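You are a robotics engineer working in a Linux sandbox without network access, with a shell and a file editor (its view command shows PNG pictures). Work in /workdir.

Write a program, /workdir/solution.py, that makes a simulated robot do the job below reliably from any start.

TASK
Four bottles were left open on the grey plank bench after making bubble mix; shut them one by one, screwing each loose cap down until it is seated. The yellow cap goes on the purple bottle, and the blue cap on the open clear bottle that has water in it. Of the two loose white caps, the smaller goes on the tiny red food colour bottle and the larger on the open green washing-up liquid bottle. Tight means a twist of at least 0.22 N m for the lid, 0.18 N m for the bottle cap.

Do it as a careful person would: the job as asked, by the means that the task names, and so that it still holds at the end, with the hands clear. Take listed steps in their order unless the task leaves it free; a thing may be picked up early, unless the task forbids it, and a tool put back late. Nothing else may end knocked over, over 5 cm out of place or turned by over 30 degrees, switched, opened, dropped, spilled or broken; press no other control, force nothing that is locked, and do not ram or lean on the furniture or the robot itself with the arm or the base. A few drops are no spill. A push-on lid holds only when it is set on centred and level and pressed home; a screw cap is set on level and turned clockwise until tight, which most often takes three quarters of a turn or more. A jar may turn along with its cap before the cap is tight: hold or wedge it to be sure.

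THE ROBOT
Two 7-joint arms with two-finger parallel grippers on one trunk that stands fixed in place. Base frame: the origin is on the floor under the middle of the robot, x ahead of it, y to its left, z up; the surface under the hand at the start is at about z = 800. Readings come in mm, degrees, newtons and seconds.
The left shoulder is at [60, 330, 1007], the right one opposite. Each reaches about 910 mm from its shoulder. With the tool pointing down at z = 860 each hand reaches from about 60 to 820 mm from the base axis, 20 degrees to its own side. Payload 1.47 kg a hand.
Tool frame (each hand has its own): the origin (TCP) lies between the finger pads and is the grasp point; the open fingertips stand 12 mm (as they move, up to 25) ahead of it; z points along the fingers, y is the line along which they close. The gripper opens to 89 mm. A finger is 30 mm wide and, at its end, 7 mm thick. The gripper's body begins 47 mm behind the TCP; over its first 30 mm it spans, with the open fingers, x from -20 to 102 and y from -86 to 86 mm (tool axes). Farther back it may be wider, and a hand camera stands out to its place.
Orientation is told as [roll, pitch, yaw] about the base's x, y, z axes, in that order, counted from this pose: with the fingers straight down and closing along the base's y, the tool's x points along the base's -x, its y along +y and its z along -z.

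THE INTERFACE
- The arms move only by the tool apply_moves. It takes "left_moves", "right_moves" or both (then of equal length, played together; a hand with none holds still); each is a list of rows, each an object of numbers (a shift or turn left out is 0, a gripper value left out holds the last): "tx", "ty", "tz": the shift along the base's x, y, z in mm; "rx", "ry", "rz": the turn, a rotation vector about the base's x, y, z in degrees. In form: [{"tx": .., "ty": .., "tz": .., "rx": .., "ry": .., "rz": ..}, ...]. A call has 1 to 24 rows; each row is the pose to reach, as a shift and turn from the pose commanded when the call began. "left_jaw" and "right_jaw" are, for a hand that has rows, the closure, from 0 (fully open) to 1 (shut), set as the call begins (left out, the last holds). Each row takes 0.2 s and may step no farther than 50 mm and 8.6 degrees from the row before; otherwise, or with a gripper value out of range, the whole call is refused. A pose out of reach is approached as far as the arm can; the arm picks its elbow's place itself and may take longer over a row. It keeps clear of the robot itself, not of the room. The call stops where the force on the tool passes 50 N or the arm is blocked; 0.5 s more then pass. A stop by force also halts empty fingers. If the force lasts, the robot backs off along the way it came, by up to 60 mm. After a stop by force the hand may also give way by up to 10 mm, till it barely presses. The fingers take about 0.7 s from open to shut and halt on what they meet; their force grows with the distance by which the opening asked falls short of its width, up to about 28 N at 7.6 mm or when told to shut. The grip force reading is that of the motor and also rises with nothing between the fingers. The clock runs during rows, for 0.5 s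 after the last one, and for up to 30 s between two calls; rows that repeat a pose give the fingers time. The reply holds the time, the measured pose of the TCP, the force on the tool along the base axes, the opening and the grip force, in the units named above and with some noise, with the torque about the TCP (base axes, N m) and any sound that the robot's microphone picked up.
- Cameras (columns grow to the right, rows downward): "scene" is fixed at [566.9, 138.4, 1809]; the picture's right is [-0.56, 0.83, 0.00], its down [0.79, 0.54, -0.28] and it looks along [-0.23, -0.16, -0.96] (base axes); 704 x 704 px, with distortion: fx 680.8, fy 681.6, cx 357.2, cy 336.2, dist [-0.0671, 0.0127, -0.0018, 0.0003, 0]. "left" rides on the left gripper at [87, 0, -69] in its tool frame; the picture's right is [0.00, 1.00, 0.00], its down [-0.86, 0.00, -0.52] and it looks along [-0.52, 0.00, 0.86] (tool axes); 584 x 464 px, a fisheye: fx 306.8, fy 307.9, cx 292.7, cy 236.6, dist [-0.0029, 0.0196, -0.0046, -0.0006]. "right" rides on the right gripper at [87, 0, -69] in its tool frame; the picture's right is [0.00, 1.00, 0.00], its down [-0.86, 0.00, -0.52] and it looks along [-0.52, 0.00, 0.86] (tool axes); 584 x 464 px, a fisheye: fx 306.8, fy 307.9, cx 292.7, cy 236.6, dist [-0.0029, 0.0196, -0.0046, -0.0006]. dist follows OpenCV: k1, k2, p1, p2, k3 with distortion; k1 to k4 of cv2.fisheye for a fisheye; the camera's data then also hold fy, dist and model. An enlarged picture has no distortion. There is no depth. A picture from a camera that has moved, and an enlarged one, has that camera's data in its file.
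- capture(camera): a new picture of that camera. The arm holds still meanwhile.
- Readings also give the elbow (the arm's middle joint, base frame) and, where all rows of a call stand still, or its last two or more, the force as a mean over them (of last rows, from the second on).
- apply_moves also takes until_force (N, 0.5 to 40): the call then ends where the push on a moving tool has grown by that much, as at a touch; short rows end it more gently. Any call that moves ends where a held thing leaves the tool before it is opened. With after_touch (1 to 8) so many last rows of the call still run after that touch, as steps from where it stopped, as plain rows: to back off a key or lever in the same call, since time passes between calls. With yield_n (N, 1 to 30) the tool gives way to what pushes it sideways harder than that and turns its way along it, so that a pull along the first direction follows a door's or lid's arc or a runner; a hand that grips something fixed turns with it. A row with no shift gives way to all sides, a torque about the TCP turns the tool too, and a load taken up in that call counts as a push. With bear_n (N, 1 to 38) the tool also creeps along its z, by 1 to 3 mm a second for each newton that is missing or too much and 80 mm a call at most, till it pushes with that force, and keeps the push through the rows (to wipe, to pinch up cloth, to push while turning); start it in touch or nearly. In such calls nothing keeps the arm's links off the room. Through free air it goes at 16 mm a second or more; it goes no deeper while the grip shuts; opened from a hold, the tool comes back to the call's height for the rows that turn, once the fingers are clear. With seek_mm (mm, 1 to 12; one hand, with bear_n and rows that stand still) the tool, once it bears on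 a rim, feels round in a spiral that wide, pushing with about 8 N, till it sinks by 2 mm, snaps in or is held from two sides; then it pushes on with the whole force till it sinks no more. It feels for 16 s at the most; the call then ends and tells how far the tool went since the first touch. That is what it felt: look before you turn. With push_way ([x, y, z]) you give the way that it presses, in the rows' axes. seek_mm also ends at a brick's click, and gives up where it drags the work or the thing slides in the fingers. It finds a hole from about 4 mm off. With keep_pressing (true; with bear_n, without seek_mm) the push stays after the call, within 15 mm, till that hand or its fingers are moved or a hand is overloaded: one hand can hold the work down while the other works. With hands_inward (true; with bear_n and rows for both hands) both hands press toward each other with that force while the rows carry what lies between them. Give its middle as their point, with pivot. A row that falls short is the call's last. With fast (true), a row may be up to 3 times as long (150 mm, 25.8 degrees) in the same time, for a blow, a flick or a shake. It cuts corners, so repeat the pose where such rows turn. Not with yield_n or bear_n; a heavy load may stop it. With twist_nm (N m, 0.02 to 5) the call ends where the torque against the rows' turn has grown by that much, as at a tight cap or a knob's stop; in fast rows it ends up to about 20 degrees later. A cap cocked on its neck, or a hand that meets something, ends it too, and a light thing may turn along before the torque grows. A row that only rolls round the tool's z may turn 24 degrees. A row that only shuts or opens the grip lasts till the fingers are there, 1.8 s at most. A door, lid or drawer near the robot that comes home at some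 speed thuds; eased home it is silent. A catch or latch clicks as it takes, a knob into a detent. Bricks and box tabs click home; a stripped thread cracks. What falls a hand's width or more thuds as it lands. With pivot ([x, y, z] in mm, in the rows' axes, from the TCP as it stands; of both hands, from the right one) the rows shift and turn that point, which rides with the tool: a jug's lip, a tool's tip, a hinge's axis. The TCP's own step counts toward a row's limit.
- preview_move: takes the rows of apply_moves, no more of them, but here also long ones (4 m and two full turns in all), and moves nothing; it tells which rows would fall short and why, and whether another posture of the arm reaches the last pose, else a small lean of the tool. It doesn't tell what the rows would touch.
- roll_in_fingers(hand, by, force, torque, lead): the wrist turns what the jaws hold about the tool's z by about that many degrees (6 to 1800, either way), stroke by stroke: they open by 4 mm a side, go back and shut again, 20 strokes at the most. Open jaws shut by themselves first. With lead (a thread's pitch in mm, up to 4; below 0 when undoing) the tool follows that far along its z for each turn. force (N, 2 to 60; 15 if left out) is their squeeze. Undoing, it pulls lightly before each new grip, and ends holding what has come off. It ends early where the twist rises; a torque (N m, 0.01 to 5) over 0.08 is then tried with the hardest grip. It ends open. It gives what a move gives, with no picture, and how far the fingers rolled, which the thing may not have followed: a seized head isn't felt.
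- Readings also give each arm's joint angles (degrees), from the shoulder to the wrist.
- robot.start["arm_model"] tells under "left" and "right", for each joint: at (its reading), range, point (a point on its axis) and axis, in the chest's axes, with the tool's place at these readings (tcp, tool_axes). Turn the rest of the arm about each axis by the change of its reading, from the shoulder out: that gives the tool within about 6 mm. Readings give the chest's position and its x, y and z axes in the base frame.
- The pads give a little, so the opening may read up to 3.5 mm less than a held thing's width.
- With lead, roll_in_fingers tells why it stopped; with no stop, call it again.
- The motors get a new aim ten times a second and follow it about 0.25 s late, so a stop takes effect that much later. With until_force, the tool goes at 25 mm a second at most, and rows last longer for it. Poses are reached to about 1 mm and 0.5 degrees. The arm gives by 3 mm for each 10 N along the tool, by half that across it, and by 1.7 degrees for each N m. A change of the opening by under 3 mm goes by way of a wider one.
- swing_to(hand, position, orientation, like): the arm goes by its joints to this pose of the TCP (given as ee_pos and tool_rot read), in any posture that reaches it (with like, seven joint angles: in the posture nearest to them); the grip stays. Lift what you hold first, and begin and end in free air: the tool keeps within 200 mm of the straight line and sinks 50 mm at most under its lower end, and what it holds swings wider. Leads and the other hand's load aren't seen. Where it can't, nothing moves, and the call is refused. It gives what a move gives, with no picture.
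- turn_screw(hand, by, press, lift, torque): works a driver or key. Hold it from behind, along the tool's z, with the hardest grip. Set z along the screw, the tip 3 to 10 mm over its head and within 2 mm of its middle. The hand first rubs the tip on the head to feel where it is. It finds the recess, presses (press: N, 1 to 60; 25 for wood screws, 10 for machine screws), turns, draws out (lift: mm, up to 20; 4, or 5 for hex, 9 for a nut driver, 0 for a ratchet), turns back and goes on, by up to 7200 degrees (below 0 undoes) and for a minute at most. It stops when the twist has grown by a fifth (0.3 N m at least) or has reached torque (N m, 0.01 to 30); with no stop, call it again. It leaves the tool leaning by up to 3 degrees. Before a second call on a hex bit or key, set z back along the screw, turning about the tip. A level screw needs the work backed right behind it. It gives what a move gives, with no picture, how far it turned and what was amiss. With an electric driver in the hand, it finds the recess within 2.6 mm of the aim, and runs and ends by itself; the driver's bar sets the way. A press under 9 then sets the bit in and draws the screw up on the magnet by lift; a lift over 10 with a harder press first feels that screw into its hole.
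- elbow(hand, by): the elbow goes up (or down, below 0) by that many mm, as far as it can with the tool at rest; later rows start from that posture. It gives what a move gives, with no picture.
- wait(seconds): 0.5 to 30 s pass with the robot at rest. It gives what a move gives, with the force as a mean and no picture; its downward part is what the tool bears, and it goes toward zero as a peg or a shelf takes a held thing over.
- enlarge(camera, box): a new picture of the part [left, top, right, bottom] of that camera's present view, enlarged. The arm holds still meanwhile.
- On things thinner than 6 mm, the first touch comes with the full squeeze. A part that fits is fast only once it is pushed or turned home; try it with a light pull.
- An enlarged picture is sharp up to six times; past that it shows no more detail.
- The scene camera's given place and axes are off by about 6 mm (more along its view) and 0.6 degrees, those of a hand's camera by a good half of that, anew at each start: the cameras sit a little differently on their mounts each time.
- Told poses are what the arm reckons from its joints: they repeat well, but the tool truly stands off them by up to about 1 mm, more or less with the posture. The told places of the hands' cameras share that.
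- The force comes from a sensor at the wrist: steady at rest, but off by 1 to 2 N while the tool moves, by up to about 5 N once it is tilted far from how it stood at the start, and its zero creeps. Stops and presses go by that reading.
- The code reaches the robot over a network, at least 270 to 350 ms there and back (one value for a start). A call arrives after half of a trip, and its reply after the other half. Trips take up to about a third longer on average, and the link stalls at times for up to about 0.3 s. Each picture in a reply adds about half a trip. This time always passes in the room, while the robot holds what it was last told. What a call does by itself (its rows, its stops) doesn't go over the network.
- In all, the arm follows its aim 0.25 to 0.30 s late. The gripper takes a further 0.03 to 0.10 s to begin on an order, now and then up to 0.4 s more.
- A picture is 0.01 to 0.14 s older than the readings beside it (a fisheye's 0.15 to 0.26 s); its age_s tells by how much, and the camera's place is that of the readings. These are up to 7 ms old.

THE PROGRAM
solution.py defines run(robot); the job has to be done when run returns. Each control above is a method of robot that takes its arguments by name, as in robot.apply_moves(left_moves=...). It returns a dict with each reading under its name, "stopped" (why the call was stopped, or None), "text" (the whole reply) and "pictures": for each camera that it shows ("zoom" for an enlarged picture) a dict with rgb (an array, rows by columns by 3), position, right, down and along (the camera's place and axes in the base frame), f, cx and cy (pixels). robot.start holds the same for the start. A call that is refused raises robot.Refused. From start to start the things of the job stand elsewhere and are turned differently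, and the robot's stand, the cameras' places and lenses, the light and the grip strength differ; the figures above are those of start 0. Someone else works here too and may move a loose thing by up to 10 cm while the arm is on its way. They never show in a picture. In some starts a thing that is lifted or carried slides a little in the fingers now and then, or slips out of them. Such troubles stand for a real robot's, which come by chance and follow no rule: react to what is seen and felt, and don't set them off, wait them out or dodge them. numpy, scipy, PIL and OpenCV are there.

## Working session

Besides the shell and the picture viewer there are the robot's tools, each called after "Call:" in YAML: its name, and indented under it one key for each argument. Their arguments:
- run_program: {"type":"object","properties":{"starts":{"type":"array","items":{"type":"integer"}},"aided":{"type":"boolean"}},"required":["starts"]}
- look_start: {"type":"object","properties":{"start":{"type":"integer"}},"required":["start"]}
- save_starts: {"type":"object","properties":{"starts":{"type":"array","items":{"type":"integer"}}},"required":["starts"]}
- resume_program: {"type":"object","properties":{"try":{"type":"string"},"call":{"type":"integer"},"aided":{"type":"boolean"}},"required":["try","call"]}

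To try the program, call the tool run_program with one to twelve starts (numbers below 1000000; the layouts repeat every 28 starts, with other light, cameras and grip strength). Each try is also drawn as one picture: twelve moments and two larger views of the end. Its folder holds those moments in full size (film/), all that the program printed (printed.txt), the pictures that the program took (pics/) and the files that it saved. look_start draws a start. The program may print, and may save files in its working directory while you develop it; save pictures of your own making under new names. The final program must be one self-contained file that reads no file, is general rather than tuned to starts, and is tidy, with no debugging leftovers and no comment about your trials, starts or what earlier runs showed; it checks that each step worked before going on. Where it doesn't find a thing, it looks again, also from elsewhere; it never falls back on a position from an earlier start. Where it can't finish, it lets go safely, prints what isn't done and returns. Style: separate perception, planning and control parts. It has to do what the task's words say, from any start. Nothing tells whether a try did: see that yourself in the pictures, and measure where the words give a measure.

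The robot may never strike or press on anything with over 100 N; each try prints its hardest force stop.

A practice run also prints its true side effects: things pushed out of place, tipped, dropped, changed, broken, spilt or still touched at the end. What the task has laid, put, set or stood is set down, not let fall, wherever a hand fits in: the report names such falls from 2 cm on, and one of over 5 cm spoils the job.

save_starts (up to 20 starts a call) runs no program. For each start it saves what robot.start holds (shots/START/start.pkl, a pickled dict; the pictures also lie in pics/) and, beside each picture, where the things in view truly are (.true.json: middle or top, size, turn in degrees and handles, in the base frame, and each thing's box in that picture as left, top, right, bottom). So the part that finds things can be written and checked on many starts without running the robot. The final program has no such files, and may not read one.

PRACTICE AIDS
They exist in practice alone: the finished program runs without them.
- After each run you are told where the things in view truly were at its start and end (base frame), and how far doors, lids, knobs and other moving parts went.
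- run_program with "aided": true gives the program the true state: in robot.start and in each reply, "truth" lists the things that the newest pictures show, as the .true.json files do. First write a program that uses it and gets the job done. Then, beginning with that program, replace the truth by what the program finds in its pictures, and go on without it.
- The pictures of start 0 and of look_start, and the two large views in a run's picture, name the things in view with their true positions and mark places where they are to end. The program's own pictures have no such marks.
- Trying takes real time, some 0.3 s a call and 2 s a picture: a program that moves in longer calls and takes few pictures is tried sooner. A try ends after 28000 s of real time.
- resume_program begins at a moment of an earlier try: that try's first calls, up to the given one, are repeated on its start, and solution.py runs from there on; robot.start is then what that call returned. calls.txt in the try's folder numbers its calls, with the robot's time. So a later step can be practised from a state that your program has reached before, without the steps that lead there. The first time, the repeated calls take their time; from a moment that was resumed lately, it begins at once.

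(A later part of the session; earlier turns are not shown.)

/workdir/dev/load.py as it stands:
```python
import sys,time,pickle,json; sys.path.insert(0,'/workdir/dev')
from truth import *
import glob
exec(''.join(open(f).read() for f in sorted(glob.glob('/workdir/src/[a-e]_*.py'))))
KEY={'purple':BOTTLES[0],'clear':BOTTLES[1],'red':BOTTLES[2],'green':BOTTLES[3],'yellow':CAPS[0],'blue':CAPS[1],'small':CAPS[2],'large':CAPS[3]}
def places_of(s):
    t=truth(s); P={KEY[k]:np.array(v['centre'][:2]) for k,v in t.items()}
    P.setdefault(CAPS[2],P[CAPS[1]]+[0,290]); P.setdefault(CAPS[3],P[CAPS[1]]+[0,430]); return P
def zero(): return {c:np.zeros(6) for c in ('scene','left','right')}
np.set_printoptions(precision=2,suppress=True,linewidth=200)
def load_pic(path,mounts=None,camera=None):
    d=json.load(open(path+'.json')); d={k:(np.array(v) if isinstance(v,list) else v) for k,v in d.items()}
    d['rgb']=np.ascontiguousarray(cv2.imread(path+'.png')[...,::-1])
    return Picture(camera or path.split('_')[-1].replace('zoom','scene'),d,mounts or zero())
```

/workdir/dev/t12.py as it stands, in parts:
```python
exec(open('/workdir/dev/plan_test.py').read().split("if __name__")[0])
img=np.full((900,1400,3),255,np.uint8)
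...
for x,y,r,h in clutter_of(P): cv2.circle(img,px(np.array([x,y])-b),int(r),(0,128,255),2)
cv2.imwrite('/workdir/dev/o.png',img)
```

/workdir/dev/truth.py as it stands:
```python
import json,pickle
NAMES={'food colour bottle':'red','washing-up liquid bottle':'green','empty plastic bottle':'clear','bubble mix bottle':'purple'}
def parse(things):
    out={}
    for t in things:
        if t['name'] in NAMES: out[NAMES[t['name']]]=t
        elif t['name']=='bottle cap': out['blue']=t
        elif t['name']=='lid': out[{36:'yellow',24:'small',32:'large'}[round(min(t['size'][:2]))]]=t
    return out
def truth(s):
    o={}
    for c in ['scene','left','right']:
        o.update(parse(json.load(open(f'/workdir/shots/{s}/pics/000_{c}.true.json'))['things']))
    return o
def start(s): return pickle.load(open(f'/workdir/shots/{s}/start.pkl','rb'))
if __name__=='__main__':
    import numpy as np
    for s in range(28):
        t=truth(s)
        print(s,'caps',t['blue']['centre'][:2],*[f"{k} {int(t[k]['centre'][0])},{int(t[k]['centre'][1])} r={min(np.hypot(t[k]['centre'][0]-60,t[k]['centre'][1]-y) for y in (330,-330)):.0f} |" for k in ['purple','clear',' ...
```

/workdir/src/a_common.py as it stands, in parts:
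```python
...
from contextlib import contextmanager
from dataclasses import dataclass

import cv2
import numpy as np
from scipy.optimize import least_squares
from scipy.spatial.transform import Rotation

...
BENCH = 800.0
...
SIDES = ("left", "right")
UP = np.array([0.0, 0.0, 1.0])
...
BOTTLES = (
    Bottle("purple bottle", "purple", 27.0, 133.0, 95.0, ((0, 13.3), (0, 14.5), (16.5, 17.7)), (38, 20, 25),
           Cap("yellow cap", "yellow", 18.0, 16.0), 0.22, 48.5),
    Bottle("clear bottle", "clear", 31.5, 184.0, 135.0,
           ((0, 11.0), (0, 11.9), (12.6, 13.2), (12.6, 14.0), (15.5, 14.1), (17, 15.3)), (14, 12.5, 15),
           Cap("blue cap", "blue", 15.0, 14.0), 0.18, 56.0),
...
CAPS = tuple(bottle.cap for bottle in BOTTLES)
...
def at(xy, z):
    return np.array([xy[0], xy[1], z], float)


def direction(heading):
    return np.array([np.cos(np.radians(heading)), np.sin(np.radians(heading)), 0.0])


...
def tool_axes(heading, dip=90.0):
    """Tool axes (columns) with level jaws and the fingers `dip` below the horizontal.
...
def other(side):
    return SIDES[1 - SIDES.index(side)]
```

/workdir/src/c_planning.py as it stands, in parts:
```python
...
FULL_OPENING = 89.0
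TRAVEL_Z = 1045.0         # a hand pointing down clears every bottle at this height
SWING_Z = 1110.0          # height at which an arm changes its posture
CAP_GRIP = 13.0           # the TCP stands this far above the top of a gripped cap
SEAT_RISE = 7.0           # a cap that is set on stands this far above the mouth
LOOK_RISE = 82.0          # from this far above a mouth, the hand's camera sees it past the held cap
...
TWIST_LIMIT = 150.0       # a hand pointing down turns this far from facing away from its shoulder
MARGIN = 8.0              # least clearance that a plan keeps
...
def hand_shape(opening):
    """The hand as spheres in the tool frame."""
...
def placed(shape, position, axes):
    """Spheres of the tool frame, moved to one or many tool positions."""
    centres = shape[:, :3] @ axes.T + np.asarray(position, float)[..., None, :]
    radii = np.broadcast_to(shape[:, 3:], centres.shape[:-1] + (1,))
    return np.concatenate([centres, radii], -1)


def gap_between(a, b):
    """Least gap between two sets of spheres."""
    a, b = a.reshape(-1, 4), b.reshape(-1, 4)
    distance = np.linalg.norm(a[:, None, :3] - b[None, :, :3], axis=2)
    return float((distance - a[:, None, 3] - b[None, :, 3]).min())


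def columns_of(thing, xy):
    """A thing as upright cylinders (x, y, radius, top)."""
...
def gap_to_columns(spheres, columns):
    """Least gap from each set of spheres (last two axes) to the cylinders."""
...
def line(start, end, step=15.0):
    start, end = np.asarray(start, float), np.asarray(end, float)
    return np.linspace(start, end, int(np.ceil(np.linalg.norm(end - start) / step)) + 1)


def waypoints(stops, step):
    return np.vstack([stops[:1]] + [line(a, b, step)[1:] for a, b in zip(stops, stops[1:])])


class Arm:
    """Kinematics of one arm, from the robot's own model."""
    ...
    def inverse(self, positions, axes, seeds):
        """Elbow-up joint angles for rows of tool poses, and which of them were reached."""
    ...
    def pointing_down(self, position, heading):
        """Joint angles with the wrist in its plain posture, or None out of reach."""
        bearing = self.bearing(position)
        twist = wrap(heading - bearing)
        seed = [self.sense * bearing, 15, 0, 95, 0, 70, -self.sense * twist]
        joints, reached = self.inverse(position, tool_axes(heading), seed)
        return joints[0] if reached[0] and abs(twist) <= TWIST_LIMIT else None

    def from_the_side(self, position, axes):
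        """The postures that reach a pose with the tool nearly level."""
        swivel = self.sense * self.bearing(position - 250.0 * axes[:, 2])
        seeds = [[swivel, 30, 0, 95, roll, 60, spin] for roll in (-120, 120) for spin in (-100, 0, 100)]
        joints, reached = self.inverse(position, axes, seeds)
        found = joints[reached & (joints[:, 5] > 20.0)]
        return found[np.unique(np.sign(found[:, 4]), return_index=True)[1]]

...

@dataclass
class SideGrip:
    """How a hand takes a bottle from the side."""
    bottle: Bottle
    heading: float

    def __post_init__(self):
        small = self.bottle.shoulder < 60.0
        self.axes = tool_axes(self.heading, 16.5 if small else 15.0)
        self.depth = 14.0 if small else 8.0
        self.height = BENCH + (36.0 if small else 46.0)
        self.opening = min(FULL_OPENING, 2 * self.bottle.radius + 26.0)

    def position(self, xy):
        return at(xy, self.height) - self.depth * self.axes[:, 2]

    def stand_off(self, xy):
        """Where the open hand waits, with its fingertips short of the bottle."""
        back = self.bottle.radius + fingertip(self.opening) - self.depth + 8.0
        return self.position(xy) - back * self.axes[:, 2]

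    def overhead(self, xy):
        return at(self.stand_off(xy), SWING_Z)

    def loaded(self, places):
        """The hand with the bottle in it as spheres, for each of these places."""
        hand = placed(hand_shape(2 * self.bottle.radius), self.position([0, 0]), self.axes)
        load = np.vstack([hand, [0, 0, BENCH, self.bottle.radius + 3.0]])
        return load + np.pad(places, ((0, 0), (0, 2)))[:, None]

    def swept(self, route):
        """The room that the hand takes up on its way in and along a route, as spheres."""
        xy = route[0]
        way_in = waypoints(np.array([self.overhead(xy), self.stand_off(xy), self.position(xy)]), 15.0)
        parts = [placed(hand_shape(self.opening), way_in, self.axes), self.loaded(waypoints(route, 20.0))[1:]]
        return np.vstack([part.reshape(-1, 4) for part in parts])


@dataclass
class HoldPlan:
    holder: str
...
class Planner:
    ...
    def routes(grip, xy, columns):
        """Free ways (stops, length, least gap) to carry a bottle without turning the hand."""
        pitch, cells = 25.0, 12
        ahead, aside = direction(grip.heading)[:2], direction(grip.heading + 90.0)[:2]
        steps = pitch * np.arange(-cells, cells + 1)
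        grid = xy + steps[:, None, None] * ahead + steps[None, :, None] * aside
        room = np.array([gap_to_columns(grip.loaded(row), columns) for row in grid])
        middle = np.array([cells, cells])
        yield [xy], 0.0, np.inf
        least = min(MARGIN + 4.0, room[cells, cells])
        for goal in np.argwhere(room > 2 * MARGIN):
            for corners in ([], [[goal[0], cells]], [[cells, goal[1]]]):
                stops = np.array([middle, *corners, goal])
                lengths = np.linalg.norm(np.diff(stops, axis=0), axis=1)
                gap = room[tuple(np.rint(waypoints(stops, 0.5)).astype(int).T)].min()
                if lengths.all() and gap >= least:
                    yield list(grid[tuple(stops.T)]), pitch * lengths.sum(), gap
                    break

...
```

```bash
cd /workdir && python - <<'EOF'
s=open('src/c_planning.py').read()
head=s[:s.index('@dataclass\nclass HoldPlan')]
tail='''@dataclass
class HoldPlan:
    holder: str
    grip: SideGrip
    route: list               # places of the bottle, from where it stands to where it is wanted
    posture: np.ndarray       # joint angles above the stand-off place
    body: np.ndarray          # the holding arm and hand at the end of the route, as spheres
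    stroke: tuple = None      # headings of the capping hand at the begin and the end of a stroke


@dataclass
class PickPlan:
    heading: float
    opening: float


class Planner:
    """Chooses grips and places that keep both arms clear of everything on the bench."""

    def __init__(self, start):
        self.arms = {side: Arm(start, side) for side in SIDES}
        self.known = np.zeros((0, 2))
        self.fence = []

    def rest(self, side):
        """A place beside the work where a hand hides nothing from the scene camera."""
        shoulder = self.arms[side].shoulder
        return np.array([shoulder[0] + 290.0, shoulder[1] * 1.45, SWING_Z])

    def waiting_place(self, side):
        """Where a hand waits with a cap: beside the work, but over the bench."""
        return np.array([self.known[:, 0].min() + 70.0, self.rest(side)[1], TRAVEL_Z])

    def learn(self, places):
        """Take the bench as clear among and beside the things of the job, and fence off what lies behind."""
        self.known = np.vstack([self.known, *places.values()])
        front = self.known[:, 0].min()
        corners = np.vstack([self.known, [[front, -1100.0], [front, 1100.0]]])
        hull = corners[cv2.convexHull(corners.astype(np.float32), returnPoints=False).ravel()]
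        posts = []
        for a, b in zip(hull, np.roll(hull, -1, 0)):
            outward = np.array([b[1] - a[1], a[0] - b[0]]) / np.linalg.norm(b - a)
            posts += list(line(a, b, 70.0) + 95.0 * outward) if outward[0] > 0 else []
        self.fence = [(*xy, 40.0, BENCH + 170.0) for xy in posts
                      if abs(xy[1]) < 750.0 and np.linalg.norm(self.known - xy, axis=1).min() > 165.0]

    def obstacles(self, places, without=()):
        columns = [c for thing, xy in places.items() if thing not in without for c in columns_of(thing, xy)]
        return np.array(columns + self.fence).reshape(-1, 4)

    # ---- caps --------------------------------------------------------------------------

    def pick(self, side, cap, places):
        """The roomiest way for this hand to take a cap from the bench or set it there, or None."""
        arm, xy, opening = self.arms[side], places[cap], 2 * cap.radius + 20.0
        low = at(xy, cap.top + CAP_GRIP)
        columns, shape, options = self.obstacles(places, without=(cap,)), hand_shape(opening), []
        for twist in np.arange(-TWIST_LIMIT, TWIST_LIMIT + 1, 10.0):
            heading = arm.bearing(xy) + twist
            gap = gap_to_columns(placed(shape, line(low, at(xy, TRAVEL_Z), 20.0), tool_axes(heading)), columns).min()
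            if gap > MARGIN:
                options.append((min(gap, 30.0) - 0.02 * abs(twist), heading))
        if not options:
            return None
        heading = max(options)[1]
        postures = [arm.pointing_down(p, heading) for p in (low, at(xy, TRAVEL_Z))]
        if any(q is None for q in postures) or gap_to_columns(arm.links(postures[0]), columns) < MARGIN:
            return None
        return PickPlan(heading, opening)

    def spot_for(self, cap, places, near, sides):
        """The free place nearest to `near` at which all these hands get at the cap, or None."""
        columns = self.obstacles(places, without=(cap,))
        low, high = self.known.min(0), self.known.max(0)
        spots = [np.array([x, y]) for x in low[0] + np.array([0.0, 40.0, 80.0])
                 for y in np.arange(low[1] - 40.0, high[1] + 41.0, 35.0)]
        for xy in sorted(spots, key=lambda xy: np.linalg.norm(xy - near)):
            if (gap_to_columns(np.array([[*xy, BENCH, 45.0]]), columns) > 0
                    and all(self.pick(side, cap, {**places, cap: xy}) for side in sides)):
                return xy
        return None

    # ---- bottles -----------------------------------------------------------------------

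    def capping(self, bottle, places, holders=SIDES):
        """How to hold a bottle where the other hand can turn its cap, or None."""
        xy, cap = places[bottle], bottle.cap
        columns = self.obstacles(places, without=(bottle, cap))
        relay = {side: cap in places and not self.pick(other(side), cap, places) for side in holders}
        if len(holders) == 2 and all(relay.values()):
            return None
        options = []
        for grip, gap in self.grips(bottle, xy, columns):
            for route, length, room in self.routes(grip, xy, columns):
                for holder in holders:
                    reach = np.linalg.norm(route[-1] - self.arms[other(holder)].shoulder[:2])
                    if reach < 700.0:
                        slant = abs(grip.heading - self.arms[holder].bearing(xy))
                        cost = (length + 40.0 * (length > 0) + 120.0 * relay[holder] + 0.5 * slant
                                + 8.0 * max(0.0, 28.0 - min(gap, room)) + 0.7 * max(0.0, reach - 630.0))
                        options.append((cost, holder, grip, route))
        for hold in self.reachable(options, columns):
            hold.stroke = self.stroke(hold, columns)
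            if hold.stroke:
                return hold
        return None

    @staticmethod
    def grips(bottle, xy, columns):
        """The side grips that the open hand has room for, each with its least gap."""
        for heading in np.arange(-96.0, 97.0, 6.0):
            grip = SideGrip(bottle, heading)
            gap = gap_to_columns(grip.swept(xy), columns)
            if gap > MARGIN:
                yield grip, gap

    def routes(self, grip, xy, columns):
        """Free ways (stops, length, least gap) to carry a bottle without turning the hand, none farther back."""
        pitch, cells = 25.0, 12
        ahead, aside = direction(grip.heading)[:2], direction(grip.heading + 90.0)[:2]
        steps = pitch * np.arange(-cells, cells + 1)
        grid = xy + steps[:, None, None] * ahead + steps[None, :, None] * aside
        allowed = (grid[..., 0] >= self.known[:, 0].min() - 1.0) & (grid[..., 0] < xy[0] + pitch)
        room = np.full(allowed.shape, -1.0)
        room[allowed] = [gap_to_columns(grip.loaded(place), columns) for place in grid[allowed]]
        middle = np.array([cells, cells])
        yield [xy], 0.0, np.inf
        least = min(MARGIN + 4.0, room[cells, cells])
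        for goal in np.argwhere(room > 2 * MARGIN):
            for corners in ([], [[goal[0], cells]], [[cells, goal[1]]]):
                stops = np.array([middle, *corners, goal])
                lengths = np.linalg.norm(np.diff(stops, axis=0), axis=1)
                gap = room[tuple(np.rint(waypoints(stops, 0.5)).astype(int).T)].min()
                if lengths.all() and gap >= least:
                    yield list(grid[tuple(stops.T)]), pitch * lengths.sum(), gap
                    break

    def reachable(self, options, columns):
        """Those options (cost, hand, grip, route) that the arm can follow, the cheapest first."""
        postures = {}
        for _, holder, grip, route in sorted(options, key=lambda option: option[0]):
            key = holder, grip.heading
            if key not in postures:
                postures[key] = self.way_in(holder, grip, route[0], columns)
            if postures[key] is None:
                continue
            above, gripping = postures[key]
            path = np.array([grip.position(place) for place in waypoints(route, 40.0)])
            joints = self.follow(holder, path, grip.axes, gripping, columns)
            if joints is not None:
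                body = np.vstack([self.arms[holder].links(joints[-1])[0], grip.loaded(route[-1])[:-1]])
                yield HoldPlan(holder, grip, route, above, body)

    def follow(self, side, positions, axes, seed, columns):
        """Joint angles along a path if the arm's links stay clear all the way, else None."""
        arm = self.arms[side]
        joints, reached = arm.inverse(positions, axes, seed)
        if not reached.all() or (joints[:, 5] < 15.0).any() or np.abs(np.diff(joints, axis=0)).max(initial=0) > 30:
            return None
        links = arm.links(joints)
        above_bench = (links[..., 2] - links[..., 3]).min() - BENCH
        idle = self.arms[other(side)].shoulder
        trunk = np.array([[idle[0], idle[1], 80.0, idle[2] + 300.0], [-100.0, 0.0, 60.0, 2500.0]])
        gap = min(above_bench, gap_to_columns(links, np.vstack([columns, trunk])).min())
        return joints if gap > 2 * MARGIN else None

    def way_in(self, side, grip, xy, columns):
        """Joint angles above the bottle and at the grip, or None."""
        path = np.vstack([line(grip.overhead(xy), grip.stand_off(xy), 40.0), grip.position(xy)])
        for seed in self.arms[side].from_the_side(grip.position(xy), grip.axes):
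            joints = self.follow(side, path, grip.axes, seed, columns)
            if joints is not None:
                return joints[0], joints[-1]
        return None

    def stroke(self, hold, columns):
        """The widest clockwise stroke that the capping hand has room for, or None."""
        bottle, xy, side = hold.grip.bottle, hold.route[-1], other(hold.holder)
        arm, seat = self.arms[side], at(xy, bottle.top + SEAT_RISE + CAP_GRIP)
        bearing = arm.bearing(xy)
        postures = [arm.pointing_down(p, bearing) for p in (seat, at(xy, max(bottle.top + LOOK_RISE, TRAVEL_Z)))]
        if any(q is None for q in postures) or gap_between(arm.links(np.array(postures)), hold.body) < 3 * MARGIN:
            return None
        shape, best, run = hand_shape(2 * bottle.cap.radius + 10.0), [], []
        for heading in bearing + np.arange(TWIST_LIMIT, -TWIST_LIMIT - 1, -10.0):
            hand = placed(shape, line(seat - 4.0 * UP, at(xy, TRAVEL_Z), 25.0), tool_axes(heading))
            free = (gap_to_columns(hand, columns).min() > MARGIN and gap_between(hand[0], hold.body) > 4.0
                    and gap_between(hand[0], hold.body[hold.body[:, 3] > 40.0]) > 2 * MARGIN)
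            run = run + [heading] if free else []
            best = max(best, run, key=len)
        if len(best) < 6:
            return None
        spare = max(0, len(best) - 19) // 2
        return best[spare], best[-1 - spare]
'''
a=head.index('    def loaded(self, places):')
head=head[:a]+'''    def loaded(self, xy):
        """The hand, and last the foot of the bottle in it, as spheres."""
        return self.load + [xy[0], xy[1], 0.0, 0.0]

    def swept(self, xy):
        """The room that the open hand takes up on its way in, as spheres."""
        way_in = waypoints(np.array([self.overhead(xy), self.stand_off(xy), self.position(xy)]), 15.0)
        return placed(hand_shape(self.opening), way_in, self.axes).reshape(-1, 4)


'''
head=head.replace('''        self.opening = min(FULL_OPENING, 2 * self.bottle.radius + 26.0)
''','''        self.opening = min(FULL_OPENING, 2 * self.bottle.radius + 26.0)
        hand = placed(hand_shape(2 * self.bottle.radius), self.position([0.0, 0.0]), self.axes)
        self.load = np.vstack([hand, [0.0, 0.0, BENCH, self.bottle.radius + 3.0]])
''')
open('src/c_planning.py','w').write(head+tail)
EOF
cat > dev/plan_test.py <<'EOF'
exec(open('/workdir/dev/load.py').read())
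def clutter_of(P):
    b=P[CAPS[1]]
    return [(b[0]+x,b[1]+y,r,800+h) for x,y,r,h in [(370,10,72,46),(330,-130,50,14),(220,-320,60,32),(335,630,33,170),(215,730,32,24),(510,480,35,200)]]
def nudge(P,rng,C):
    while True:
        t=(BOTTLES+CAPS)[rng.integers(8)]; xy=P[t]+rng.uniform(50,100)*direction(rng.uniform(0,360))[:2]
        if xy[0]>P[CAPS[1]][0]-40 and all(np.linalg.norm(xy-q)>t.radius+u.radius+25 for u,q in P.items() if u!=t) and all(np.hypot(*(xy-c[:2]))>c[2]+t.radius+25 for c in C): return t,xy
def sim(pl,P,C):
    out=[]; todo=list(BOTTLES); pl.known=np.zeros((0,2)); pl.learn(P); ok=True
    while todo:
        for b in todo:
            t=time.time(); p=pl.capping(b,P)
            if p is None: out.append(f'{b.colour} NONE {time.time()-t:.0f}s'); continue
            rel=''
            if not pl.pick(other(p.holder),b.cap,P):
                xy=pl.spot_for(b.cap,P,P[b.cap],SIDES); rel='REL%.0f'%np.linalg.norm(xy-P[b.cap]) if xy is not None else 'NOSPOT'
            g=min(gap_to_columns(p.grip.swept(p.route[0]),np.array(C)),*[gap_to_columns(p.grip.loaded(q),np.array(C)) for q in waypoints(p.route,20.)],gap_to_columns(p.body,np.array(C)))
            out.append(f"{b.colour[0]} {p.holder[0].upper()}{p.grip.heading:4.0f} mv{np.linalg.norm(np.diff(p.route,axis=0),axis=1).sum():4.0f} st{p.stroke[0]-p.stroke[1]:4.0f} {rel:6s} {'CL%.0f'%g if g<25 else ''} {time.time()-t:.0f}s")
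            del P[b.cap]; todo.remove(b); break
        else: out.append('STUCK'); break
    return ' | '.join(out)
if __name__=='__main__':
  np.set_printoptions(precision=0)
  pl=Planner(start(0))
  for s in eval(sys.argv[1]):
    P=places_of(s%28); C=clutter_of(P); m=''
    if s>=28:
        t,xy=nudge(P,np.random.default_rng(s),C); P[t]=xy; m=t.name
    print(s,m,sim(pl,P,C),flush=True)
EOF
export OMP_NUM_THREADS=1; (python dev/plan_test.py 'range(0,14)' > /tmp/a.txt 2>&1 &  python dev/plan_test.py 'range(14,28)' > /tmp/b.txt 2>&1; wait); cat /tmp/a.txt /tmp/b.txt
```

```text
0  p L  -6 mv   0 st 180         0s | c L -30 mv   0 st 180         0s | red NONE 1s | g L -54 mv   0 st 180         1s | r L -66 mv 247 st  70         1s
1  p L -30 mv   0 st 180         1s | clear NONE 0s | r R  30 mv   0 st  90         0s | clear NONE 0s | g R  12 mv   0 st 180         0s | clear NONE 0s | STUCK
2  p L -36 mv   0 st 180         1s | c L -66 mv   0 st 180         1s | r R  30 mv   0 st  90         1s | g R -36 mv  25 st 180         0s
3  p L -12 mv   0 st 180         1s | c L -18 mv   0 st 180         1s | r L   6 mv 269 st  90         1s | g R  -6 mv 103 st 180         1s
4  p L -24 mv   0 st 180         1s | c L -72 mv  75 st 180         0s | r R  18 mv   0 st  90         1s | g L -60 mv   0 st 180         1s
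5  p L  -6 mv   0 st 180         0s | c L -54 mv   0 st 180         1s | r R   6 mv  35 st  90         1s | g R  12 mv  71 st 180         1s
6  p L -24 mv   0 st 180         1s | c L -18 mv   0 st 180         1s | r R  18 mv  56 st  90         1s | g L -66 mv 175 st 180 REL16   0s
7  p L -66 mv   0 st 180         1s | c L -18 mv   0 st 180         1s | r R  54 mv   0 st 100         1s | green NONE 0s | STUCK
8  p L -18 mv   0 st 180         0s | c L -18 mv   0 st 180         0s | r R -24 mv  25 st  80         1s | g R  18 mv   0 st 180         0s
9  p L -30 mv   0 st 180         1s | c L  -6 mv   0 st 180         0s | red NONE 0s | g R  66 mv   0 st 180         0s | red NONE 0s | STUCK
10  p L -30 mv   0 st 180         1s | c L -18 mv  25 st 180         1s | r R  24 mv   0 st 100         1s | g R  54 mv   0 st 180         1s
11  p L -24 mv   0 st 180         1s | c L  42 mv  25 st 180         0s | r R   0 mv   0 st 100         0s | g R  12 mv   0 st 180         1s
12  p L -24 mv   0 st 180         1s | c R  12 mv  35 st 180         1s | red NONE 0s | g R  78 mv   0 st 180         0s | r R -12 mv  75 st  60         1s
13  p L -66 mv   0 st 180         0s | c L   0 mv   0 st 180         0s | red NONE 0s | g R  60 mv   0 st 180         0s | red NONE 0s | STUCK
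14  p L -30 mv   0 st 180         1s | c L -18 mv   0 st 180         1s | r R  54 mv   0 st  80         1s | green NONE 0s | STUCK
15  p L -12 mv   0 st 180         1s | c L -24 mv   0 st 180         0s | r R  24 mv   0 st  90         1s | g L -48 mv  35 st 180         0s
16  p L -24 mv   0 st 180         1s | c L -18 mv  71 st 180         1s | r R  18 mv   0 st  90         1s | g R  54 mv   0 st 180         0s
17  p L -36 mv   0 st 180         0s | clear NONE 0s | r R  -6 mv   0 st  90         1s | clear NONE 0s | g R -24 mv  25 st 180         1s | clear NONE 0s | STUCK
18  p L  12 mv   0 st 180         0s | c L -30 mv   0 st 180         1s | r R  24 mv   0 st  90         1s | green NONE 0s | STUCK
19  p L -60 mv   0 st 180         1s | c L -12 mv  35 st 180         1s | r R  78 mv   0 st 100         0s | g R  66 mv   0 st 180         1s
20  p L  12 mv   0 st 180         0s | c L -24 mv   0 st 180         0s | r R -30 mv   0 st 100         1s | g L -60 mv   0 st 180         0s
21  p L -60 mv   0 st 180         1s | c L -48 mv  56 st 180         1s | r R  60 mv   0 st  90         1s | g R  -6 mv 177 st 180         0s
22  p L  24 mv   0 st 140         0s | c L -54 mv   0 st 180         0s | r R  30 mv  25 st  60         1s | g L  42 mv  79 st 180 REL85   1s
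23  p L -30 mv   0 st 180         1s | clear NONE 0s | r R  24 mv   0 st  90         1s | clear NONE 0s | g R -12 mv  25 st 180         1s | clear NONE 0s | STUCK
24  p R -12 mv 270 st 180         1s | c L  12 mv 152 st 180         1s | r R  18 mv  35 st  90         1s | g R -18 mv 150 st 180         1s
25  purple NONE 0s | c R -24 mv   0 st 180         1s | purple NONE 0s | r R  -6 mv  56 st  90         1s | purple NONE 0s | g R  24 mv   0 st 180         0s | purple NONE 0s | STUCK
26  p L  12 mv   0 st 180         1s | c L -24 mv   0 st 180         1s | r R  24 mv   0 st 100         1s | g R -24 mv  75 st 180         1s
27  p L -30 mv   0 st 180         1s | c L -54 mv   0 st 180         1s | r R  72 mv   0 st  90         1s | g R  18 mv  35 st 180         1s
```

```bash
cd /workdir && cat > dev/t13.py <<'EOF'
exec(open('/workdir/dev/plan_test.py').read().split("if __name__")[0])
pl=Planner(start(0)); tiles=[]
for s,k in eval(sys.argv[1]):
    P=places_of(s); pl.known=np.zeros((0,2)); pl.learn(P); b=KEY[k]
    img=np.full((600,1100,3),255,np.uint8); px=lambda p:(int(550-p[1]),int(900-p[0]))
    cols={'purple':(200,0,150),'clear':(200,200,0),'red':(0,0,255),'green':(0,160,0)}
    for t,xy in P.items(): cv2.circle(img,px(xy),int(t.radius),cols.get(t.colour,(0,0,0)),-1 if t==b else 2)
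    for c in pl.fence: cv2.circle(img,px(c),int(c[2]),(150,150,150),2)
    for c in clutter_of(P): cv2.circle(img,px(c),int(c[2]),(0,128,255),2)
    cv2.putText(img,str(s),(20,50),0,1.5,(0,0,0),2); tiles.append(cv2.resize(img,(550,300),interpolation=cv2.INTER_AREA))
    cols_=pl.obstacles(P,without=(b,b.cap)); G=list(pl.grips(b,P[b],cols_))
    f=pl.fence; pl.fence=[]; G2=list(pl.grips(b,P[b],pl.obstacles(P,without=(b,b.cap)))); r2=pl.capping(b,P); pl.fence=f
    print(s,k,P[b],'pick',[bool(pl.pick(sd,b.cap,P)) for sd in SIDES],'grips',[(int(g.heading),[int(pl.way_in(sd,g,P[b],cols_) is not None) for sd in SIDES]) for g,_ in G],'nofence',[int(g.heading) for g,_ in G2],r2 and (r2.holder,r2.grip.heading,r2.route))
while len(tiles)%3: tiles.append(tiles[0]*0)
cv2.imwrite('/workdir/dev/o.png',np.vstack([np.hstack(tiles[i:i+3]) for i in range(0,len(tiles),3)]))
EOF
OMP_NUM_THREADS=1 python dev/t13.py "[(1,'clear'),(7,'green'),(9,'red'),(13,'red'),(14,'green'),(17,'clear'),(18,'green'),(23,'clear'),(25,'purple')]"
```

```text
1 clear [672. -27.] pick [False, True] grips [(96, [0, 0])] nofence [-96, 96] None
7 green [700.  34.] pick [True, True] grips [] nofence [-96, -90, -84, -78, -72] ('left', np.float64(-90.0), [array([700.,  34.]), array([700., 159.]), array([475., 159.])])
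9 red [572. 295.] pick [False, False] grips [(-66, [1, 0]), (-60, [1, 0]), (-54, [1, 0]), (-48, [1, 0]), (-42, [1, 0]), (-36, [1, 0]), (-30, [1, 0]), (-24, [0, 0]), (-18, [0, 0]), (-12, [0, 0]), (-6, [0, 0]), (0, [0, 1]), (6, [0, 1]), (12, [0, 1]), (18, [0, 1]), (24, [1, 0]), (30, [1, 0]), (84, [0, 0])] nofence [-96, -90, -84, -78, -72, -66, -60, -54, -48, -42, -36, -30, -24, -18, -12, -6, 0, 6, 12, 18, 24, 30, 84, 90, 96] None
13 red [562. 194.] pick [False, False] grips [(-78, [1, 0]), (-72, [1, 0]), (-66, [1, 0]), (-60, [1, 0]), (-54, [1, 0]), (-48, [1, 0]), (-42, [1, 0]), (-36, [0, 0]), (-30, [0, 0]), (-24, [0, 1])] nofence [-96, -90, -84, -78, -72, -66, -60, -54, -48, -42, -36, -30, -24] None
14 green [702. 107.] pick [True, False] grips [] nofence [-96, -90, -84, -78, -72, 96] ('left', np.float64(-84.0), [array([702., 107.]), array([691.55, 206.45]), array([442.92, 180.32])])
17 clear [ 575. -115.] pick [False, False] grips [(-42, [0, 1]), (-36, [0, 1]), (-30, [0, 1])] nofence [-42, -36, -30] None
18 green [615. -50.] pick [True, True] grips [] nofence [-96, -90, -84] ('left', np.float64(-96.0), [array([615., -50.])])
23 clear [670. -97.] pick [False, True] grips [] nofence [] None
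25 purple [ 601. -166.] pick [False, False] grips [(-84, [0, 0]), (-78, [0, 0]), (-12, [0, 1]), (-6, [1, 1]), (0, [1, 0]), (6, [1, 0]), (12, [1, 0]), (18, [1, 0]), (24, [1, 0]), (30, [0, 0]), (36, [0, 1]), (42, [0, 1]), (48, [0, 1]), (54, [0, 1])] nofence [-96, -90, -84, -78, -12, -6, 0, 6, 12, 18, 24, 30, 36, 42, 48, 54, 60, 66, 72, 78, 84, 90, 96] None
```

View /workdir/dev/o.png

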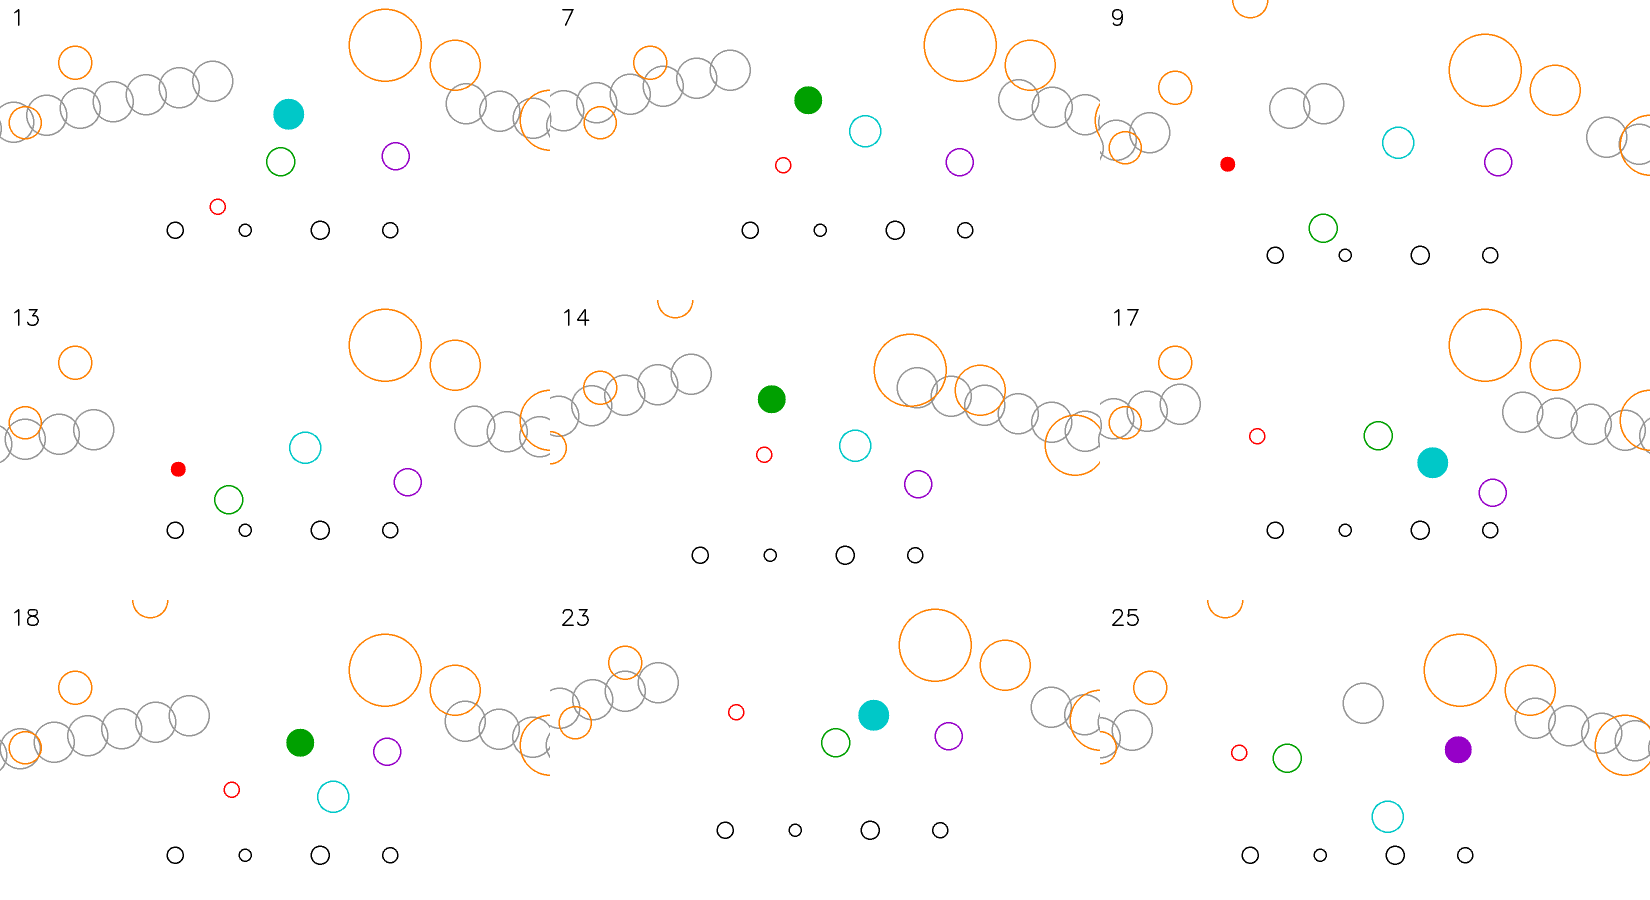

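```bash
cd /workdir && python - <<'EOF'
s=open('src/c_planning.py').read()
s=s.replace("posts += list(line(a, b, 70.0) + 95.0 * outward)","posts += list(line(a, b, 70.0) + 115.0 * outward)").replace("axis=1).min() > 165.0]","axis=1).min() > 185.0]")
a=s.index("    def capping(self"); b=s.index("    @staticmethod\n    def grips")
s=s[:a]+'''    def capping(self, bottle, places, holders=SIDES):
        """How to hold a bottle where the other hand can turn its cap, or None."""
        cap = bottle.cap
        relay = {side: cap in places and not self.pick(other(side), cap, places) for side in holders}
        if len(holders) == 2 and all(relay.values()):
            return None

        def drawback(holder, goal):
            reach = np.linalg.norm(goal - self.arms[other(holder)].shoulder[:2])
            if holder in holders and reach < 700.0:
                return 120.0 * relay[holder] + 0.7 * max(0.0, reach - 630.0)
            return None

        columns = self.obstacles(places, without=(bottle, cap))
        for hold in self.holds(bottle, places[bottle], columns, drawback):
            hold.stroke = self.stroke(hold, columns)
            if hold.stroke:
                return hold
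        return None

    def making_room(self, bottle, places):
        """How to move a neighbour aside so that a bottle can be capped, or None."""
        wanted = [places[thing] for thing in (bottle, bottle.cap) if thing in places]
        neighbours = [thing for thing in places if thing in BOTTLES and thing != bottle]
        for neighbour in sorted(neighbours, key=lambda thing: np.linalg.norm(wanted - places[thing], axis=1).min()):
            plan = self.capping(bottle, {thing: xy for thing, xy in places.items() if thing != neighbour})
            if plan is None:
                continue
            needed = np.vstack([plan.grip.swept(plan.route[0]), plan.body,
                                *map(plan.grip.loaded, waypoints(plan.route, 40.0)),
                                *[[*xy, BENCH + 50.0, 60.0] for xy in (*wanted, plan.route[-1])]])

            def drawback(_, goal):
                gap = gap_to_columns(needed, np.array(columns_of(neighbour, goal)))
                return 3.0 * max(0.0, 50.0 - gap) if gap > 3 * MARGIN else None

            columns = self.obstacles(places, without=(neighbour,))
            for hold in islice(self.holds(neighbour, places[neighbour], columns, drawback), 6):
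                if self.capping(bottle, {**places, neighbour: hold.route[-1]}):
                    return hold
        return None

    def putting_back(self, bottle, places, home):
        """How to carry a bottle to where it belongs, or None."""
        def drawback(_, goal):
            distance = np.linalg.norm(goal - home)
            return 5.0 * distance if distance < 30.0 else None

        return next(self.holds(bottle, places[bottle], self.obstacles(places, without=(bottle,)), drawback), None)

    def holds(self, bottle, xy, columns, drawback):
        """Ways to take a bottle and carry it, the cheapest first.

        `drawback` gives the extra cost of bringing it to a place with a hand, or None where that is of no use.
        """
        options = []
        for grip, gap in self.grips(bottle, xy, columns):
            for route, length, room in self.routes(grip, xy, columns):
                for holder in SIDES:
                    extra = drawback(holder, route[-1])
                    if extra is not None:
                        slant = abs(grip.heading - self.arms[holder].bearing(xy))
                        cost = length + 40.0 * (length > 0) + 0.5 * slant + 8.0 * max(0.0, 28.0 - min(gap, room))
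                        options.append((cost + extra, holder, grip, route))
        return self.reachable(options, columns)

'''+s[b:]
s=s.replace('''without turning the hand, none farther back."""''','''without turning the hand."""''')
s=s.replace('''        allowed = (grid[..., 0] >= self.known[:, 0].min() - 1.0) & (grid[..., 0] < xy[0] + pitch)
''','''        allowed = (grid @ self.bounds[:, :2].T + self.bounds[:, 2]).max(2) < 20.0
''')
a=s.index("        self.known = np.vstack([self.known"); b=s.index("        self.fence = [(*xy")
s=s[:a]+'''        self.known = np.vstack([self.known, *places.values()])
        front = self.known[:, 0].min()
        hull = ConvexHull(np.vstack([self.known, [[front, -1100.0], [front, 1100.0]]]))
        self.bounds = hull.equations
        posts = [xy + 115.0 * bound[:2] for ends, bound in zip(hull.points[hull.simplices], self.bounds)
                 if bound[0] > 0 for xy in line(*ends, 70.0)]
'''+s[b:]
s=s.replace("        self.fence = []\n","        self.bounds = np.zeros((0, 3))\n        self.fence = []\n")
open('src/c_planning.py','w').write(s)
s=open('src/a_common.py').read()
s=s.replace("from dataclasses import dataclass\n","from dataclasses import dataclass\nfrom itertools import islice\n").replace("from scipy.spatial.transform","from scipy.spatial import ConvexHull\nfrom scipy.spatial.transform")
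open('src/a_common.py','w').write(s)
s=open('dev/plan_test.py').read()
s=s.replace("        else: out.append('STUCK'); break\n","""        else:
            for b in todo:
                t=time.time(); p=pl.making_room(b,P)
                if p: break
            else: out.append(f'STUCK {time.time()-t:.0f}s'); break
            n=p.grip.bottle; home.setdefault(n,P[n]); P[n]=p.route[-1]
            out.append(f"ROOM {n.colour} {p.holder[0].upper()}{p.grip.heading:4.0f} {p.route[-1]-p.route[0]} {time.time()-t:.0f}s")
    for n,h in home.items():
        p=pl.putting_back(n,P,h); out.append(f"BACK {p.holder[0].upper()}{p.grip.heading:4.0f} {np.linalg.norm(p.route[-1]-h):.0f}" if p else 'NOBACK')
""").replace("ok=True","home={}").replace("if p is None: out.append(f'{b.colour} NONE {time.time()-t:.0f}s'); continue","if p is None: out.append(f'-{b.colour}'); continue").replace(" {time.time()-t:.0f}s\")\n            del","\")\n            del")
open('dev/plan_test.py','w').write(s)
EOF
export OMP_NUM_THREADS=1; time (python dev/plan_test.py 'range(0,14)' > /tmp/a.txt 2>&1 &  python dev/plan_test.py 'range(14,28)' > /tmp/b.txt 2>&1; wait); cat /tmp/a.txt /tmp/b.txt | tr -s ' '
```

```text
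0 p L -6 mv 0 st 180 | c L -30 mv 0 st 180 | -red | g L -54 mv 0 st 180 | r L -66 mv 247 st 70 
1 p L -30 mv 0 st 180 | -clear | r R 30 mv 0 st 90 | -clear | g R 12 mv 0 st 180 | -clear | ROOM green L 18 [ -96. -110.] 2s | c L -72 mv 56 st 180 | BACK L 18 0
2 p L -36 mv 0 st 180 | c L -66 mv 0 st 180 | r R 30 mv 0 st 90 | g R -36 mv 25 st 180 
3 p L -12 mv 0 st 180 | c L -18 mv 0 st 180 | r L 6 mv 269 st 90 | g R -6 mv 103 st 180 
4 p L -24 mv 0 st 180 | c L -72 mv 79 st 180 | r R 18 mv 0 st 90 | g L -60 mv 0 st 180 
5 p L -6 mv 0 st 180 | c L -54 mv 0 st 180 | r R 6 mv 35 st 90 | g R 12 mv 71 st 180 
6 p L -24 mv 0 st 180 | c L -18 mv 0 st 180 | r R 18 mv 56 st 90 | g L -66 mv 175 st 180 REL16 
7 p L -66 mv 0 st 180 | c L -18 mv 0 st 180 | r R 54 mv 0 st 100 | g L -72 mv 300 st 180 
8 p L -18 mv 0 st 180 | c L -18 mv 0 st 180 | r R -24 mv 25 st 80 | g R 18 mv 0 st 180 
9 p L -30 mv 0 st 180 | c L -6 mv 0 st 180 | -red | g R 66 mv 0 st 180 | -red | ROOM green L -96 [-64. 107.] 4s | r R 66 mv 0 st 100 | BACK R 84 0
10 p L -30 mv 0 st 180 | c L -18 mv 25 st 180 | r R 24 mv 0 st 100 | g R 54 mv 0 st 180 
11 p L -24 mv 0 st 180 | c L 42 mv 25 st 180 | r R 0 mv 0 st 100 | g R 12 mv 0 st 180 
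12 p L -24 mv 0 st 180 | c R 12 mv 35 st 180 | -red | g R 78 mv 0 st 180 | r R -12 mv 75 st 60 
13 p L -66 mv 0 st 180 | c L 0 mv 0 st 180 | -red | g R 60 mv 0 st 180 | -red | ROOM green R -42 [ 74. -67.] 2s | r R 30 mv 0 st 90 | BACK R -30 5
14 p L -30 mv 0 st 180 | c L -18 mv 0 st 180 | r R 54 mv 0 st 80 | -green | ROOM red R 12 [-70. 87.] 4s | g R 12 mv 35 st 180 | BACK L 12 0
15 p L -12 mv 0 st 180 | c L -24 mv 0 st 180 | r R 24 mv 0 st 90 | g L -48 mv 35 st 180 
16 p L -24 mv 0 st 180 | c L -18 mv 71 st 180 | r R 18 mv 0 st 90 | g R 54 mv 0 st 180 
17 p L -36 mv 0 st 180 | -clear | r R -6 mv 0 st 90 | -clear | g R -24 mv 25 st 180 | -clear | ROOM purple R 42 [ 50. -56.] 3s | c L -24 mv 0 st 180 | BACK R 42 0
18 p L 12 mv 0 st 180 | c L -30 mv 0 st 180 | r R 24 mv 0 st 90 | -green | ROOM clear L -66 [-48. -76.] 3s | g L -6 mv 0 st 180 | BACK L 0 2
19 p L -60 mv 0 st 180 | c L -12 mv 35 st 180 | r R 78 mv 0 st 100 | g R 66 mv 0 st 180 
20 p L 12 mv 0 st 180 | c L -24 mv 0 st 180 | r R -30 mv 0 st 100 | g L -60 mv 0 st 180 
21 p L -60 mv 0 st 180 | c L -48 mv 56 st 180 | r R 60 mv 0 st 90 | g R -6 mv 177 st 180 
22 p L 24 mv 0 st 140 | c L -54 mv 0 st 180 | r R 30 mv 25 st 60 | g L 42 mv 79 st 180 REL85 
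23 p L -30 mv 0 st 180 | -clear | r R 24 mv 0 st 90 | -clear | g R -12 mv 25 st 180 | -clear | ROOM green L -12 [-168. -67.] 3s | c L -48 mv 25 st 180 | BACK L -12 0
24 p R -12 mv 270 st 180 | c L 12 mv 152 st 180 | r R 18 mv 35 st 90 | g R -18 mv 150 st 180 
25 -purple | c R -24 mv 0 st 180 | -purple | r R -6 mv 56 st 90 | -purple | g R 24 mv 0 st 180 | -purple | ROOM clear R 60 [ -66. -164.] 3s | p L -60 mv 0 st 180 | BACK R 60 0
26 p L 12 mv 0 st 180 | c L -24 mv 0 st 180 | r R 24 mv 0 st 100 | g R -24 mv 75 st 180 
27 p L -30 mv 0 st 180 | c L -54 mv 0 st 180 | r R 72 mv 0 st 90 | g R 18 mv 35 st 180 
real	1m2.198s
user	1m52.142s
sys	0m0.140s
```

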